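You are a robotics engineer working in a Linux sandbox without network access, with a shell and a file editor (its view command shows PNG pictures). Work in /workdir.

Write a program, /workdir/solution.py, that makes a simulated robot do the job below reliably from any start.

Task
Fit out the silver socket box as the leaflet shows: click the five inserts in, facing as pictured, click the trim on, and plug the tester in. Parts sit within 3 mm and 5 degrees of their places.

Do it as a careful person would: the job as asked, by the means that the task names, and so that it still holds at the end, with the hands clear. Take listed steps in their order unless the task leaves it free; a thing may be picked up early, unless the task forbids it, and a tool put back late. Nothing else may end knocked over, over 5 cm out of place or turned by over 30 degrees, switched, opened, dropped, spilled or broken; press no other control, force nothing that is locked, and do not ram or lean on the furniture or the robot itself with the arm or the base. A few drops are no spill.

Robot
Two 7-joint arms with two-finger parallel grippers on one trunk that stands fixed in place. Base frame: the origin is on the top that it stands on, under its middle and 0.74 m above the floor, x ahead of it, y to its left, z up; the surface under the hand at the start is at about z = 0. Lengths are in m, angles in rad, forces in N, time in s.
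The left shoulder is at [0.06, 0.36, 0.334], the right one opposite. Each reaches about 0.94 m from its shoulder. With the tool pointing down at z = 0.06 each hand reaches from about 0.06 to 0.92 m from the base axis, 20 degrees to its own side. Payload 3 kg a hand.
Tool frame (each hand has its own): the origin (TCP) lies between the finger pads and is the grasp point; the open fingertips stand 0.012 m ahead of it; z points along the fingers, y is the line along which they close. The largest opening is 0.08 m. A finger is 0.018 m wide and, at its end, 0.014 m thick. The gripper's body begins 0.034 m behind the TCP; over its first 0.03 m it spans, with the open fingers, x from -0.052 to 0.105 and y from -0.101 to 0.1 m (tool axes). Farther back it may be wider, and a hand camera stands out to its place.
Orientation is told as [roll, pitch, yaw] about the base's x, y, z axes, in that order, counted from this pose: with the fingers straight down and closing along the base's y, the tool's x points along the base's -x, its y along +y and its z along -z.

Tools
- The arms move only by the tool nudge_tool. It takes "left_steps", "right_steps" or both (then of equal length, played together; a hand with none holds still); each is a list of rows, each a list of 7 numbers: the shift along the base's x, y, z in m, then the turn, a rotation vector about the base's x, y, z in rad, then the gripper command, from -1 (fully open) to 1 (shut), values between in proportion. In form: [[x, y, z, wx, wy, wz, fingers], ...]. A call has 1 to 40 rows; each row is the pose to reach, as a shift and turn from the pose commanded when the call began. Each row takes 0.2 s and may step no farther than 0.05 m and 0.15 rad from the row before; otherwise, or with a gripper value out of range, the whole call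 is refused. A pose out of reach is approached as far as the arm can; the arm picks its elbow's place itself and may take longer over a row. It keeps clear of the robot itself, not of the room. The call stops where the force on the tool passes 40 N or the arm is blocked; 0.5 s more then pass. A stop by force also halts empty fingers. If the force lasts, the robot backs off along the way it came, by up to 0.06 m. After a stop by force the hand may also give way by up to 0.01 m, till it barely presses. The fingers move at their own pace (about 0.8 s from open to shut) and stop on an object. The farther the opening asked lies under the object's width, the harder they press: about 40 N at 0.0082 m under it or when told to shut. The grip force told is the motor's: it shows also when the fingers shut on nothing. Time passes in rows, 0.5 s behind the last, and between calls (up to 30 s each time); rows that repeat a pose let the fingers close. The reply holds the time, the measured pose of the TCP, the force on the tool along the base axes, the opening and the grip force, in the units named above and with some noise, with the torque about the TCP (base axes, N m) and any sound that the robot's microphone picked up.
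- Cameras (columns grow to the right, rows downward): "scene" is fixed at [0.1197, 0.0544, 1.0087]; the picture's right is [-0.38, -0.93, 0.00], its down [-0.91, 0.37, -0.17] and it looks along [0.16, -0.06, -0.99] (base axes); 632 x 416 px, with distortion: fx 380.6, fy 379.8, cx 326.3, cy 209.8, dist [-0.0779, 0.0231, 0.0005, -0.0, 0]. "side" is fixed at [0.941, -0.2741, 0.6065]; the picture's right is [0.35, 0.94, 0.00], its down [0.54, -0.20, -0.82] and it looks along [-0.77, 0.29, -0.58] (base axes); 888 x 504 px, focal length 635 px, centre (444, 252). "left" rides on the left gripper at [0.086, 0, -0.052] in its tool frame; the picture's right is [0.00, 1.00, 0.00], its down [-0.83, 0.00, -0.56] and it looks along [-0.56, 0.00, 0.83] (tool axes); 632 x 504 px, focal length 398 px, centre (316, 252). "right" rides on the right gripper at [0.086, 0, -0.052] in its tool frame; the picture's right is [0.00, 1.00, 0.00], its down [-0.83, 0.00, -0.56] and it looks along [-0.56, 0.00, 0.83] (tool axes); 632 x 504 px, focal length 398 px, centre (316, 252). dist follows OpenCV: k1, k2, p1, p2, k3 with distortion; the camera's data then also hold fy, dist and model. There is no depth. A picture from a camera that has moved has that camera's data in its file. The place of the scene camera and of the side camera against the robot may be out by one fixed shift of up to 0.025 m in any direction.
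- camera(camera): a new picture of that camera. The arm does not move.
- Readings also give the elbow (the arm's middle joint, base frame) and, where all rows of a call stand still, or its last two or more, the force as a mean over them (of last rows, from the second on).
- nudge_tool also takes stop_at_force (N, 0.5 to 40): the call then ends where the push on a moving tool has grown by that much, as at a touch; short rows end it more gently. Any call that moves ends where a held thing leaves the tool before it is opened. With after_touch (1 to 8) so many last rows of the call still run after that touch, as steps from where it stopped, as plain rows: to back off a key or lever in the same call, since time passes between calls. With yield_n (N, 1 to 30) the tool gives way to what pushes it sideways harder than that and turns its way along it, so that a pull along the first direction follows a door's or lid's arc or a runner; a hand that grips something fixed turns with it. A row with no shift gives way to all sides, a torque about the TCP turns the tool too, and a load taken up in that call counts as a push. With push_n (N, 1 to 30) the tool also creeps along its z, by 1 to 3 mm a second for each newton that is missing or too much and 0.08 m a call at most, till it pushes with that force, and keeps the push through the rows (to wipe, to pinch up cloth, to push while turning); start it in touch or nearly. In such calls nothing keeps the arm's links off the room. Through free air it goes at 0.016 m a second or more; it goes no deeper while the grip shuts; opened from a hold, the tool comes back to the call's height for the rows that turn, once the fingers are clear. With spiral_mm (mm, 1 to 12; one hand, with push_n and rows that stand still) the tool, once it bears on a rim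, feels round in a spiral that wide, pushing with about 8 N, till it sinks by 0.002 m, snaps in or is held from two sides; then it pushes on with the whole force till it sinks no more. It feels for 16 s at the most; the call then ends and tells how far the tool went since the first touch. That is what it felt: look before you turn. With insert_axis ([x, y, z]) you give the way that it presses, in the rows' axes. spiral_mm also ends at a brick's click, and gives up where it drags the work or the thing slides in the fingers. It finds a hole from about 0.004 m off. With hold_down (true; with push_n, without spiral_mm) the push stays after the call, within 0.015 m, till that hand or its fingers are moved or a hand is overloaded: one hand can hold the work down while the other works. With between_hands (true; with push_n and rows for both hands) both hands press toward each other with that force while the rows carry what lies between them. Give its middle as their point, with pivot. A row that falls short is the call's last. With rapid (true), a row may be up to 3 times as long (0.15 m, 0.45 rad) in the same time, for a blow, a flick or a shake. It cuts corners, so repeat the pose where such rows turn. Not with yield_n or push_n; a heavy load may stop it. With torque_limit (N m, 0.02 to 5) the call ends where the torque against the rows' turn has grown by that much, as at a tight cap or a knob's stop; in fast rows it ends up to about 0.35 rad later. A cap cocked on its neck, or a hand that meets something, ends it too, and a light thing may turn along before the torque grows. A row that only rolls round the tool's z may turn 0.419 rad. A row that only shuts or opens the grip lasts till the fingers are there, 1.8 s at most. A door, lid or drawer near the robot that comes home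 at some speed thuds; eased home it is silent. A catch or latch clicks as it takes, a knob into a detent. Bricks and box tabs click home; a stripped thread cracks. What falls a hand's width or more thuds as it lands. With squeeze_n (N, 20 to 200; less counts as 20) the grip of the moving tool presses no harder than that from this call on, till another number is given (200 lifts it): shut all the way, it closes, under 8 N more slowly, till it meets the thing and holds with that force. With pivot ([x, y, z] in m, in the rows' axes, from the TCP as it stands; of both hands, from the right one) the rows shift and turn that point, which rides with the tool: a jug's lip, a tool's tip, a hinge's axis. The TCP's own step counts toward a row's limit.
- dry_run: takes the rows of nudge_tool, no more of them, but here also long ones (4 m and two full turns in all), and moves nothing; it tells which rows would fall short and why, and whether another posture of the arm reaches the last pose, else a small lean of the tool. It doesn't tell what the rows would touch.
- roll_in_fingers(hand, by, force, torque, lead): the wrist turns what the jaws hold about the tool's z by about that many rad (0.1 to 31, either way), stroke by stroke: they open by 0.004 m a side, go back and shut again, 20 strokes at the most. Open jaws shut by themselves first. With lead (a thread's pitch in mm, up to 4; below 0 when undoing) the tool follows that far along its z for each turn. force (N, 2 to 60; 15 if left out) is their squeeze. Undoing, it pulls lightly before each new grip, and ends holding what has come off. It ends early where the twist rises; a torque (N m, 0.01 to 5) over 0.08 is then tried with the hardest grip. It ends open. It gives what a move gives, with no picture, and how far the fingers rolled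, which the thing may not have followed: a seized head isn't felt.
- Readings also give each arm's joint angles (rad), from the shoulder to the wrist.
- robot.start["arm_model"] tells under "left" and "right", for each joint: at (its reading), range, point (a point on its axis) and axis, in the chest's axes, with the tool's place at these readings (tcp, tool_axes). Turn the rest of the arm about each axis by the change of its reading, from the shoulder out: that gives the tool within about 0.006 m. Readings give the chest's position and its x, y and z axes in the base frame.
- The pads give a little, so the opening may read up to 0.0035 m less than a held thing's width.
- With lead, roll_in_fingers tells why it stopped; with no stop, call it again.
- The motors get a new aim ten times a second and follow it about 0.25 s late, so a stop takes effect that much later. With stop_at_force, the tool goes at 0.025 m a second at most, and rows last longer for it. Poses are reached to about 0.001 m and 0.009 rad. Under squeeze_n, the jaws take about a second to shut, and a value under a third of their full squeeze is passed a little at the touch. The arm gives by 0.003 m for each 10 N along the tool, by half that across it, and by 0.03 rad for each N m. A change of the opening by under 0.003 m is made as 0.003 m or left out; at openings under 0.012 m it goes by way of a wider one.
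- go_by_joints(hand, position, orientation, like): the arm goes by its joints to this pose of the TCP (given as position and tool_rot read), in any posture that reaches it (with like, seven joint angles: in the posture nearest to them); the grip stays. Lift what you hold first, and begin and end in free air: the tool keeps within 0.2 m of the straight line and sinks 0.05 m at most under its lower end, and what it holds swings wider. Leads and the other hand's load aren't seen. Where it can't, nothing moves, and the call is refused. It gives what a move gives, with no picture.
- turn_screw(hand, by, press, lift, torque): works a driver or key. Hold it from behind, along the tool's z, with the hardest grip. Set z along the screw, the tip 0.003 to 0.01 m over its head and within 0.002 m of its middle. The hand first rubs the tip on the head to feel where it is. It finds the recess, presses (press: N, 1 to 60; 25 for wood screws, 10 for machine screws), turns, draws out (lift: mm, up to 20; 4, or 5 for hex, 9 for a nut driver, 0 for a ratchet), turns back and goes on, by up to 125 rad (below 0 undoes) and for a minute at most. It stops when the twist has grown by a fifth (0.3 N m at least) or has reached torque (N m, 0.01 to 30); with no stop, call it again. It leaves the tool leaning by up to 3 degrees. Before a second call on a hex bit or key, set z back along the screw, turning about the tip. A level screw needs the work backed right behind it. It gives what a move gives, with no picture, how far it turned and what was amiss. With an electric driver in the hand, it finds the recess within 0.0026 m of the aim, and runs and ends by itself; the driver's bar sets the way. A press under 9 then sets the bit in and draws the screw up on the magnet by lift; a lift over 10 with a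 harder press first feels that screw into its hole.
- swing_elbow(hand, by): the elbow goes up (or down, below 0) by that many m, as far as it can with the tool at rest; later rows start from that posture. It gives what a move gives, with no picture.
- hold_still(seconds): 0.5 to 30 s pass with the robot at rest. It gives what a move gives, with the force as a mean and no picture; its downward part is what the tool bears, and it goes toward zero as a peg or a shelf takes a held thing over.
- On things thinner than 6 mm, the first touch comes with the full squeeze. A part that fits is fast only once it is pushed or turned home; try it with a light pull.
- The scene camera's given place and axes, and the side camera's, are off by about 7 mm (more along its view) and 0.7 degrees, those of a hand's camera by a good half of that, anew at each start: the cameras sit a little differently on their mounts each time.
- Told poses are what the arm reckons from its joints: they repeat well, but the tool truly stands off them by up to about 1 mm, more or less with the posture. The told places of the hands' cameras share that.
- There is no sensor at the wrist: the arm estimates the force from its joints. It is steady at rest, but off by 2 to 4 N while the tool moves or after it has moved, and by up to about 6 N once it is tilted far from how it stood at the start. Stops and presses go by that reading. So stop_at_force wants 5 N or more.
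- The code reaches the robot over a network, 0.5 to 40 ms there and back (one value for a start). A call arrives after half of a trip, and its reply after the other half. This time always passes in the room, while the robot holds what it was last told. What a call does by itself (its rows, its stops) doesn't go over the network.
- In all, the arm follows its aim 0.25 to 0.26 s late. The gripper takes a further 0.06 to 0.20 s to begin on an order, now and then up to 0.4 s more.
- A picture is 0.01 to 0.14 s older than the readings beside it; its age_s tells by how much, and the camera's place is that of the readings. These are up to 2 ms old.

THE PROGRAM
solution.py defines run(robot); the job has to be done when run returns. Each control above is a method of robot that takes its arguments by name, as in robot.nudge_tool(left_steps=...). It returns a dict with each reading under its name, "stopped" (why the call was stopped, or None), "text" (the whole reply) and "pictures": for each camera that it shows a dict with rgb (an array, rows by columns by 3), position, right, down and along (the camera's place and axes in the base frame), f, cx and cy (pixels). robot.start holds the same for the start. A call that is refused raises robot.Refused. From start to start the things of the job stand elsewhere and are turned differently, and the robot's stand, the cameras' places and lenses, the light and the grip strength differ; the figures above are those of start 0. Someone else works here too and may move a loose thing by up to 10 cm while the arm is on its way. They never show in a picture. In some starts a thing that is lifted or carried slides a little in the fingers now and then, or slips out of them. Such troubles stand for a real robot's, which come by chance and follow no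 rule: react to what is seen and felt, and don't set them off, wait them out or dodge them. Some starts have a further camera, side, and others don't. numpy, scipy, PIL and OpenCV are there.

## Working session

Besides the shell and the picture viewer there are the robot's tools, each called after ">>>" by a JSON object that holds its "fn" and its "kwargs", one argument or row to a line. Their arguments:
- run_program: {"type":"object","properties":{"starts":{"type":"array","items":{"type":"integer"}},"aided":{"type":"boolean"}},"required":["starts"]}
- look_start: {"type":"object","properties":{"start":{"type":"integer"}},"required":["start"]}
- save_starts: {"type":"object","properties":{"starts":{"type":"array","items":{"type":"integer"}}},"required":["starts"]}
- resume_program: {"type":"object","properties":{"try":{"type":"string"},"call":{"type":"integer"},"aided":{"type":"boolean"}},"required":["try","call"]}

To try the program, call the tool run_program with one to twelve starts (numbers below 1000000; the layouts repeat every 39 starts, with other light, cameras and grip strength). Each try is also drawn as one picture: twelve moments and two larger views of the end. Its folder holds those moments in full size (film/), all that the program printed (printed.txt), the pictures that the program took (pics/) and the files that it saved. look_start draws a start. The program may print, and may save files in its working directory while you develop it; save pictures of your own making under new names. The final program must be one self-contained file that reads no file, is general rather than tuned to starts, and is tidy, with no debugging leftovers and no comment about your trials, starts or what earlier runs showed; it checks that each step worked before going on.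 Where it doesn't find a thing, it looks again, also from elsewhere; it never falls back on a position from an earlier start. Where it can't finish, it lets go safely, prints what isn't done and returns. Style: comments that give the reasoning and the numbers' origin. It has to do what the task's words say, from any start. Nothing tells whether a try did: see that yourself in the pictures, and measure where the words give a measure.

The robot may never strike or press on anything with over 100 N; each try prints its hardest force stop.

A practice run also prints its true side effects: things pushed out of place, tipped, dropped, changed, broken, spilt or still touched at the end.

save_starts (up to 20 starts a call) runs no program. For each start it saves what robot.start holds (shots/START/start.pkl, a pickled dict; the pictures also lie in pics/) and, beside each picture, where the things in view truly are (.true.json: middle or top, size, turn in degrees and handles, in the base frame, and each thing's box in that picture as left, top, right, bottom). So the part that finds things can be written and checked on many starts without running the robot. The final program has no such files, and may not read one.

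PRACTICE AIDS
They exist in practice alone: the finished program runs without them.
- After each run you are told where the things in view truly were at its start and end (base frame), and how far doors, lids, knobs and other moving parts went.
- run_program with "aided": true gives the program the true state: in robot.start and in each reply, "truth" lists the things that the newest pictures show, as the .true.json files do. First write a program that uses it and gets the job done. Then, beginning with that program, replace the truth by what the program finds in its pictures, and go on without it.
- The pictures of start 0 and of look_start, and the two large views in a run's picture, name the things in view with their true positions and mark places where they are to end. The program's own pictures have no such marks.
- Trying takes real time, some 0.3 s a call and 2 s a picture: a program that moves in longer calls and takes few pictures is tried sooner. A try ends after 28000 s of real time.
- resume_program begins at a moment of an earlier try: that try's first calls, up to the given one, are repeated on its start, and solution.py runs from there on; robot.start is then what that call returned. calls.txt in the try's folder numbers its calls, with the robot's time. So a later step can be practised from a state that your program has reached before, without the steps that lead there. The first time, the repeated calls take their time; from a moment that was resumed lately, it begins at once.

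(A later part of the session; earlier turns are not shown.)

View /workdir/v/b.png

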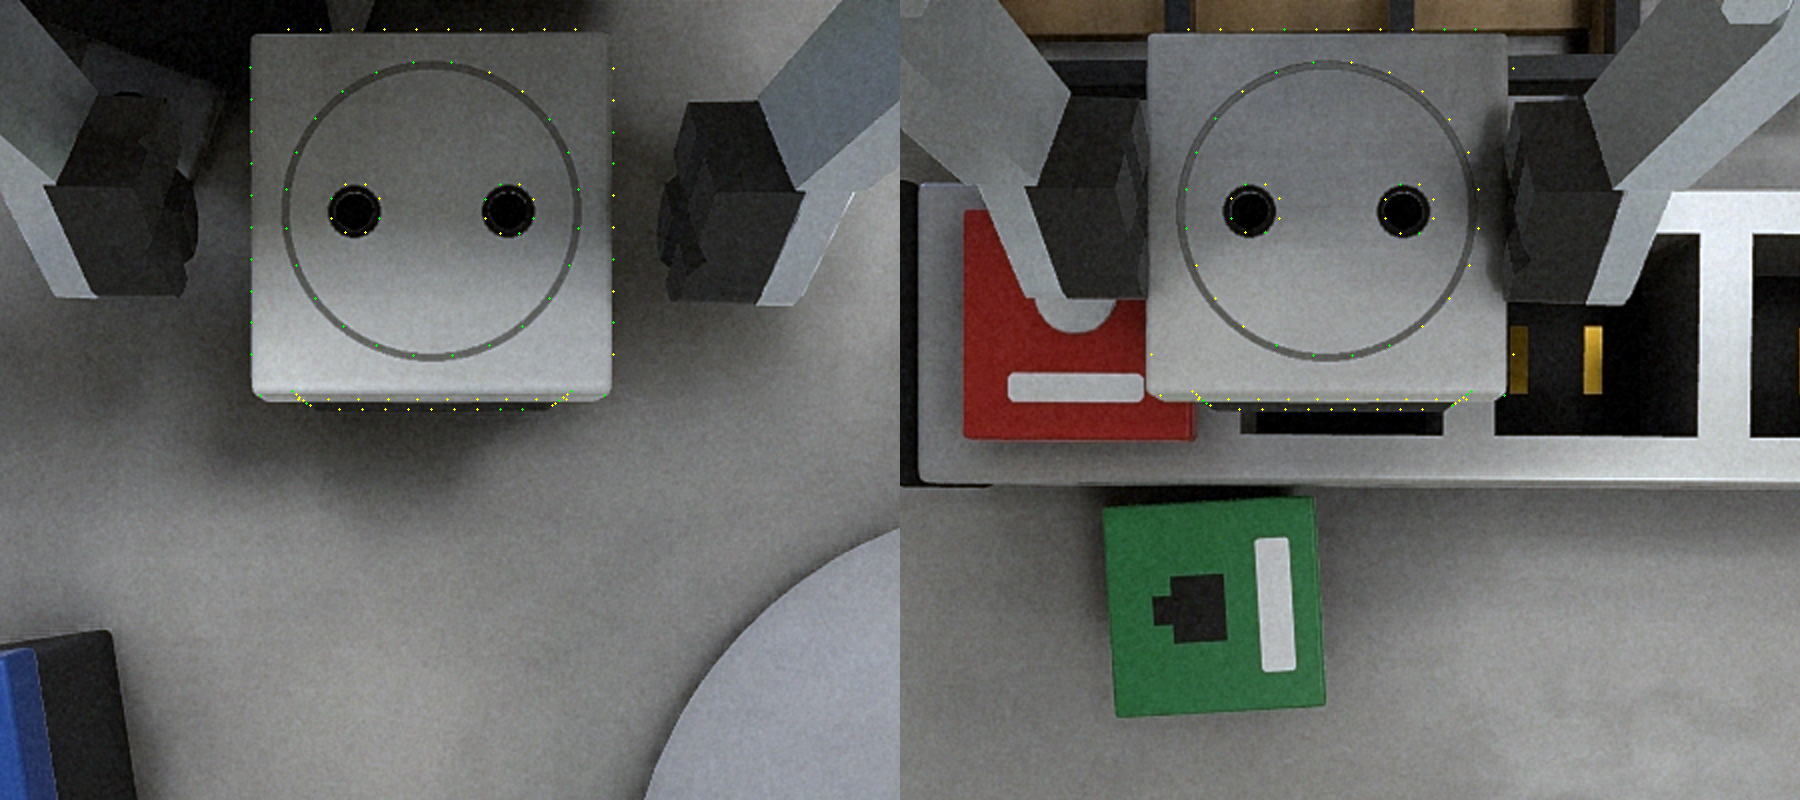

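```bash
cd /workdir; wc -l dev/parts/*; ls dev runs | head -120; cat dev/build.sh; cat dev/ed.py
```

```text
  127 dev/parts/a_head.py
  232 dev/parts/b_shapes.py
  483 dev/parts/c_vision.py
  128 dev/parts/d_arm.py
  421 dev/parts/e_plan.py
  101 dev/parts/f_body.py
  443 dev/parts/g_job.py
 1935 total
dev:
all.py
all2.sh
base0.py
build.sh
cal0.pkl
common.py
ctx.sh
debug.py
dims.py
e1.py
ed.py
exp1.py
exp2.py
exp_head.py
exp_tilt.py
held.py
kin0.py
lg.sh
lib.py
mkres.py
mont.py
o.txt
o1.txt
o2.txt
parts
parts_v1
plot.py
probe.py
res.py
sn1.py
survey_prog.py
t1.py
t10.py
t11.py
t12.py
t2.py
t3.py
t4.py
t5.py
t6.py
t7.py
t8.py
t9.py
u1.py
u2.py
u3.py
u4.py
u5.py
u6.py
why.py
why2.py
why3.py

runs:
003_start0
004_start10
005_start1
005_start11
005_start12
005_start2
005_start3
005_start5
005_start6
005_start9
006_start0
007_start0
008_start0
009_start0
010_start1
011_start1
012_start1
013_start1
014_start1
015_start1
016_start1
017_start1
018_start1
019_start0
019_start11
019_start14
019_start3
019_start4
019_start7
020_start4
021_start4
022_start10
023_start0
023_start11
023_start14
023_start3
023_start4
024_start11
024_start12
024_start13
024_start14
024_start2
024_start5
024_start6
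024_start9
#!/bin/sh
cd /workdir/dev
if [ "$1" = final ]; then cat parts/*.py > ../solution.py; else cat parts/*.py debug.py $1 > ../solution.py; fi
python -m py_compile ../solution.py && wc -l ../solution.py; date
def sub(part,old,new,end=None):
    import glob
    p=glob.glob(f'/workdir/dev/parts/{part}_*')[0];s=open(p).read()
    assert s.count(old)==1,(s.count(old),old)
    i=s.index(old);j=i+len(old) if end is None else s.index(end,i+1)
    open(p,'w').write(s[:i]+new+s[j:])
```

```bash
cd /workdir/dev/parts; cat a_head* b_shapes*
```

```text
"""Fit out the socket box: five inserts, the trim frame, then the tester.

Every thing is known by its shape and is found by fitting that shape to the edges in the hand
cameras' pictures. A planner picks hand, grip and path against a model of the arms and of what
was seen. Each step is checked by sight and touch and is repeated where it did not take.

Poses are 4 x 4 matrices in the base frame; lengths are in m unless they are multiplied by MM.
"""
import copy
import itertools
from collections import namedtuple

import cv2
import numpy as np
from scipy.spatial.transform import Rotation

MM = 0.001
DEG = np.pi / 180
X, Y, Z = np.eye(3)
HANDS = ("left", "right")
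SIDE = {"left": 1, "right": -1}
# The tool's axes at roll = pitch = yaw = 0, and the hand camera's place and view in them.
DOWN = np.diag([-1.0, 1.0, -1.0])
CAMERA_AT = np.array([0.086, 0, -0.052])
CAMERA_ALONG = np.array([-0.5625, 0, 0.8268])


# ---------------------------------------------------------------------------------- geometry

def turn(vector):
    return Rotation.from_rotvec(vector).as_matrix()


def turn_vector(matrix):
    return Rotation.from_matrix(matrix).as_rotvec()


def unit(v):
    return v / np.maximum(np.linalg.norm(v, axis=-1, keepdims=True), 1e-12)


def pose_at(position=(0, 0, 0), axes=np.eye(3)):
    pose = np.eye(4)
    pose[:3, :3], pose[:3, 3] = axes, position
    return pose


def inverse(pose):
    return pose_at(-pose[:3, 3] @ pose[:3, :3], pose[:3, :3].T)


def shifted(pose, shift):
    return pose_at(pose[:3, 3] + shift, pose[:3, :3])


def backed(tool, distance):
    """The tool pose drawn back along its fingers."""
    return shifted(tool, -distance * tool[:3, 2])


def transform(pose, points):
    """Points (n x 3) under one pose or under a stack of poses."""
    return points @ np.swapaxes(pose[..., :3, :3], -1, -2) + pose[..., None, :3, 3]


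def offset(start, end):
    """Shift and rotation vector, in base axes, that take one pose to another."""
    return np.r_[end[:3, 3] - start[:3, 3], turn_vector(end[:3, :3] @ start[:3, :3].T)]


def stepped(pose, step):
    return pose_at(pose[:3, 3] + step[:3], turn(step[3:]) @ pose[:3, :3])


def near(a, b, distance, angle):
    step = offset(a, b)
    return np.linalg.norm(step[:3]) <= distance and np.linalg.norm(step[3:]) <= angle


def line(start, step, count):
    """Evenly spaced poses from just after start to start + step."""
    steps = np.outer(np.arange(1, count + 1) / count, step)
    poses = np.tile(start, (count, 1, 1))
    poses[:, :3, :3] = turn(steps[:, 3:]) @ start[:3, :3]
    poses[:, :3, 3] += steps[:, :3]
    return poses


def grid(*axes):
    return np.array(list(itertools.product(*axes)), float)


class Solids:
    """A set of cuboids, each given as (pose, low corner, high corner)."""

    def __init__(self, cuboids):
        self.cuboids = list(cuboids)
        self.axes = np.array([p[:3, :3] for p, _, _ in self.cuboids]).reshape(-1, 3, 3)
        self.middle = np.array([p[:3, 3] @ p[:3, :3] + np.add(lo, hi) / 2
                                for p, lo, hi in self.cuboids]).reshape(-1, 1, 3)
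        self.half = np.array([np.subtract(hi, lo) / 2
                              for _, lo, hi in self.cuboids]).reshape(-1, 1, 3)

    def distance(self, points):
        """Signed distance from each point to the nearest cuboid."""
        flat = points.reshape(-1, 3).T
        nearest = np.full(flat.shape[1], np.inf)
        for axes, middle, half in zip(self.axes, self.middle, self.half):
            beyond = np.abs(axes.T @ flat - middle.T) - half.T
            outside = np.sqrt((np.maximum(beyond, 0) ** 2).sum(0))
            nearest = np.minimum(nearest, outside + np.minimum(beyond.max(0), 0))
        return nearest.reshape(points.shape[:-1])

    def near(self, point, radius):
        """Only the cuboids within the radius of the point."""
        beyond = np.abs(point @ self.axes - self.middle[:, 0]) - self.half[:, 0]
        return Solids(itertools.compress(self.cuboids, beyond.max(1) < radius))

    def hide(self, points, eye):
        """Which points have a cuboid between them and the eye (the slab test)."""
        start = points @ self.axes - self.middle
        way = (eye - points) @ self.axes + 1e-12
        a, b = (-self.half - start) / way, (self.half - start) / way
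        enter, leave = np.minimum(a, b).max(-1), np.maximum(a, b).min(-1)
        return ((enter < leave) & (leave > 0) & (enter < 1)).any(0)


# ------------------------------------------------------------------------------------ shapes
# Sizes are the parts' own, in mm. Each part's axes are those of the leaflet's view from above:
# x to the right, y away from the reader, z up.

# For each colour, the mix of red, green and blue that drops where an area of that colour ends.
# The mixes for hues add up to nothing, so shadows on the grey bench leave no edge in them.
CHANNELS = {"light": (0.33, 0.33, 0.33), "dark": (-0.33, -0.33, -0.33), "red": (1, -0.5, -0.5),
            "green": (-0.7, 1, -0.3), "blue": (-0.7, -0.3, 1), "yellow": (0.6, 0.4, -1),
            "wood": (0.8, 0.2, -1), "any": (0.33, 0.33, 0.33)}
COLOURS = list(CHANNELS)
MIXES = np.array(list(CHANNELS.values()), np.float32)
ANY = COLOURS.index("any")      # for edges that may rise or drop, as on bare metal
# Hue and its tolerance (degrees), and the saturation from which on the colour is certain.
HUES = {"red": (0, 18, 0.4), "green": (140, 35, 0.35), "blue": (222, 20, 0.5),
        "yellow": (43, 12, 0.66), "wood": (32, 12, 0.3)}

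# An OUTLINE shows only where the surface turns away from the camera; a BORDER parts two colours
# on one face; a STROKE is a thin printed line.
OUTLINE, BORDER, STROKE = range(3)
EDGE = np.dtype([("point", float, 3), ("along", float, 3), ("face", float, 3),
                 ("other", float, 3), ("radius", float), ("colour", int), ("kind", int),
                 ("detail", bool)])
PATCH = np.dtype([("point", float, 3), ("face", float, 3), ("colour", int)])


def rectangle(x0, x1, y0, y1):
    return np.array([[x0, y0], [x1, y0], [x1, y1], [x0, y1]], float)


def circle(x, y, radius):
    count = int(np.clip(2 * radius, 8, 24))
    angles = np.arange(count) * 2 * np.pi / count
    return [x, y] + radius / np.cos(np.pi / count) * np.c_[np.cos(angles), np.sin(angles)]


class Shape:
    """A thing as cuboids (its bulk) and as sample points of its edges and colours (its look)."""

    def __init__(self, colour, spacing=4, ups=(Z,), twofold=True):
        self.colour, self.spacing = colour, spacing
        self.ups = ups                  # the own axes that can point up when it lies at rest
        self.twofold = twofold          # it is the same after half a turn about its z
        self.cuboids = []
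        self.edges, self.patches = np.zeros(0, EDGE), np.zeros(0, PATCH)

    def edge(self, a, b, face, other, colour, kind=OUTLINE, radius=0.0, detail=False):
        a, b = np.array(a, float), np.array(b, float)
        count = max(1, int(np.linalg.norm(b - a) / self.spacing))
        self.edges = np.append(self.edges, np.array(
            [((a + (b - a) * k / (count + 1)) * MM, unit(b - a), face, other, radius * MM,
              COLOURS.index(colour), kind, detail) for k in range(1, count + 1)], EDGE))

    def paint(self, points, face, colour):
        self.patches = np.append(self.patches, np.array(
            [(p * MM, face, COLOURS.index(colour)) for p in points], PATCH))

    def bulk(self, low, high):
        self.cuboids.append((np.multiply(low, MM), np.multiply(high, MM)))

    def walls(self, corners, bottom, top, colour, radius=0.0):
        """The outline of an upright prism; corners run anticlockwise, or clockwise for a hole."""
        normals = unit(np.cross(np.c_[np.roll(corners, -1, 0) - corners, np.zeros(4)], Z))
        for k, (a, b) in enumerate(zip(corners, np.roll(corners, -1, 0))):
            self.edge([*a, top], [*b, top], Z, normals[k], colour, radius=radius)
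            self.edge([*a, bottom], [*b, bottom], -Z, normals[k], colour, radius=radius)
            if np.cross(normals[k - 1], normals[k])[2] > 0:
                self.edge([*a, bottom], [*a, top], normals[k - 1], normals[k], colour,
                          radius=radius)

    def block(self, low, high, colour, radius=0.0):
        self.bulk(low, high)
        a, b = np.add(low, radius), np.subtract(high, radius)
        self.walls(rectangle(a[0], b[0], a[1], b[1]), a[2], b[2], colour, radius)
        counts = np.maximum(1, np.subtract(high, low) // 8).astype(int)
        spans = [lo + (hi - lo) * (np.arange(n) + 0.5) / n for lo, hi, n in zip(low, high, counts)]
        for axis in range(3):
            for sign, level in ((-1, low[axis]), (1, high[axis])):
                points = grid(*spans[:axis], [level], *spans[axis + 1:])
                self.paint(points, sign * np.eye(3)[axis], colour)

    def mark(self, corners, level, colour, kind=BORDER, proud=0.25):
        """Something printed on, or cut into, the top face."""
        level += proud
        for a, b in zip(corners, np.roll(corners, -1, 0)):
            outward = unit(np.cross([*(b - a), 0], Z))
            self.edge([*a, level], [*b, level], Z, outward, colour, kind, detail=True)
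        if kind == BORDER:
            covered = [p["face"][2] > 0 and cv2.pointPolygonTest(
                corners.astype(np.float32), tuple(p["point"][:2] / MM), True) > -1
                for p in self.patches]
            self.patches = self.patches[~np.array(covered, bool)]

    def on_any_ground(self):
        """The same shape, with outlines that may be lighter or darker than what lies behind."""
        shape = copy.deepcopy(self)
        shape.edges["colour"][shape.edges["kind"] == OUTLINE] = ANY
        return shape

    def placed(self, pose, grow=0.0):
        return [(pose, low - grow, high + grow) for low, high in self.cuboids]

    def corners(self):
        return np.vstack([grid(*zip(low, high)) for low, high in self.cuboids])

    def resting(self, place, axes, floor=0.0):
        """The pose with these axes whose lowest corner is on the floor."""
        return pose_at([*place[:2], floor - (self.corners() @ axes[2]).min()], axes)


def insert_shape(colour, marks, twofold=False):
    shape = Shape(colour, ups=(Z, X, -X, Y, -Y, -Z), twofold=twofold)
    shape.block((-22.5, -22.5, 10.9), (22.5, 22.5, 19), colour, radius=0.8)
    shape.block((-20.35, -20.35, -19), (20.35, 20.35, 10.9), "dark", radius=0.8)
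    for corners, *look in marks:
        shape.mark(corners, 19, *look)
    return shape


def tester_shape():
    shape = Shape("yellow", ups=(Y, X, -Z))
    shape.block((-19.8, -17.8, -17.8), (19.8, 17.8, 17.55), "yellow", radius=4)
    for x in (-9.5, 9.5):
        shape.bulk((x - 2, -2, -37.5), (x + 2, 2, -17.5))
        for side, front in itertools.product((X, -X), (Y, -Y)):
            shape.edge((x, 0, -38), (x, 0, -17.5), side, front, "any", radius=2, detail=True)
        # Where the tips end tells best how the tester leans, so they count threefold.
        for side in (X, -X, Y, -Y) * 3:
            tip, along = np.array([x, 0, -35.5]), np.cross(side, Z)
            shape.edge(tip - along, tip + along, -Z, side, "any", radius=2, detail=True)
    for x in (-9, 0, 9):
        shape.mark(circle(x, 0, 3), 17.5, "dark")
    return shape


PITCH = 52          # from bay to bay
BAYS = PITCH * np.arange(-2, 3)


def trim_shape(creases=False):
    """From very close, the creases between its top and the windows' walls show too."""
    shape = Shape("dark", spacing=8)
    shape.walls(rectangle(-135.2, 135.2, -28.7, 28.7), -3.8, 3.8, "dark")
    for x in BAYS:
        window = rectangle(x - 23.1, x + 23.1, -23.1, 23.1)
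        shape.walls(window[::-1], -3.8, 3.8, "dark")
        if creases:
            shape.mark(window, 3.8, "any", proud=0)
    for y in (-26.1, 26.1):
        shape.bulk((-136, y - 2.9, -4), (136, y + 2.9, 4))
        shape.paint(grid(np.linspace(-130, 130, 16), [y], [4]), Z, "dark")
    for x0, x1 in zip(np.r_[-136, BAYS + 23.2], np.r_[BAYS - 23.2, 136]):
        shape.bulk((x0, -23.2, -4), (x1, 23.2, 4))
        shape.paint(grid([(x0 + x1) / 2], [-12, 0, 12], [4]), Z, "dark")
    return shape


def box_shape():
    """Its origin is the middle of its top face."""
    shape = Shape("light")
    shape.bulk((-146, -30.5, -42), (146, 30.5, 0))
    shape.bulk((-170, -12, -42), (170, 12, -36))
    for x in BAYS:
        shape.mark(rectangle(x - 20.75, x + 20.75, -20.75, 20.75), 0, "dark", proud=0)
    shape.paint(grid(np.linspace(-130, 130, 11), [-25, 25], [0]), Z, "light")
    shape.paint(grid(BAYS, [-8, 0, 8], [0]), Z, "dark")
    return shape


def stand_shape():
    shape = Shape("wood", spacing=5)
    shape.block((-30, -26, -12.5), (30, 26, 12.5), "wood")
    shape.mark(rectangle(-30, 30, -4.5, 4.5), 12.5, "dark", proud=0)
    return shape


def socket_marks(hole, ring):
    return [(circle(-9.5, 0, hole), "dark"), (circle(9.5, 0, hole), "dark"),
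            (circle(0, 0, 18.15), ring, STROKE)]


INSERTS = ("red insert", "white insert", "black insert", "blue insert", "green insert")
SHAPES = {
    "red insert": insert_shape("red", [(circle(0, 6, 8), "light", BORDER, 1),
                                       (rectangle(-13.6, 13.6, -15.4, -9.9), "light")]),
    "white insert": insert_shape("light", socket_marks(3.2, "dark"), twofold=True),
    "black insert": insert_shape("dark", socket_marks(2.15, "light"), twofold=True),
    "blue insert": insert_shape("blue", [(rectangle(-16.7, -3.35, 3.8, 10.25), "light", STROKE),
                                         (rectangle(3.35, 16.7, 3.8, 10.25), "light", STROKE),
                                         (rectangle(-4.4, 4.4, -10.85, -7.35), "light", STROKE)]),
    "green insert": insert_shape("green", [
        (rectangle(-14.1, 14.1, 9.8, 17.3), "light"),
        (np.array([[-7.1, 2.7], [-7.1, -9], [-3.1, -9], [-3.1, -13.2], [3.1, -13.2],
                   [3.1, -9], [7.1, -9], [7.1, 2.7]]), "dark")]),
    "tester": tester_shape(), "trim": trim_shape(), "box": box_shape(), "stand": stand_shape()}


def fitted_box(count):
    """The box together with the face plates of its first so many inserts."""
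    shape = box_shape()
    for name, x in zip(INSERTS[:count], BAYS):
        shape.bulk((x - 22.5, -22.5, 0), (x + 22.5, 22.5, 8))
        for key in ("edges", "patches"):
            own, added = getattr(shape, key), getattr(SHAPES[name], key).copy()
            added["point"] += np.multiply((x, 0, -11), MM)
            covered = np.abs(own["point"][:, :2] / MM - (x, 0)).max(1) < 22.5
            setattr(shape, key, np.append(own[~covered], added[added["point"][:, 2] > 0]))
    return shape


# How the parts look in the hand. Only the trim is darker than whatever it is carried over.
HELD = {name: SHAPES[name].on_any_ground() for name in (*INSERTS, "tester")}
HELD["trim"] = trim_shape(creases=True)
# How far each part goes into or onto its seat, and its points that have to find the way in.
DEPTH = {**dict.fromkeys(INSERTS, 30 * MM), "trim": 8 * MM, "tester": 20 * MM}
LEADING = {**dict.fromkeys(INSERTS, MM * grid((-20, 20), (-20, 20), [-19])),
           "trim": MM * grid((-104, 104), [0], [-4]), "tester": MM * grid((-9.5, 9.5), [0], [-37.5])}
BOX_TOP = 42 * MM
REST_TOP = 12 * MM              # of the wooden rest on which the trim is laid out
FACE_TOP = BOX_TOP + 8 * MM     # face plates and trim are equally thick and lie on the box
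FACING = turn(-90 * DEG * Z)    # the leaflet's axes for a reader who stands where the robot does

# The leaflet is an A3 board that leans back at 62 degrees. It is located, as an obstacle, by its
# step numbers and drawings: mm to the right of its middle and up from its foot.
LEAN = turn(62 * DEG * X)
INK = MM * np.array(
    [(x, 259, 0) for x in (-190, -110, -53, -30, 50, 106, 130, 187)]
    + [(x, 204, 0) for x in (-157, -77, 82, 163)]
    + [(x, 126, 0) for x in (-190, -132, -110, -29, 29)]
    + [(-157, 66, 0), (4, 69, 0), (61, 77, 0), (86, 73, 0), (111, 68, 0)]
    + [(x, 67, 0) for x in (141, 166, 191)]) @ LEAN.T
```

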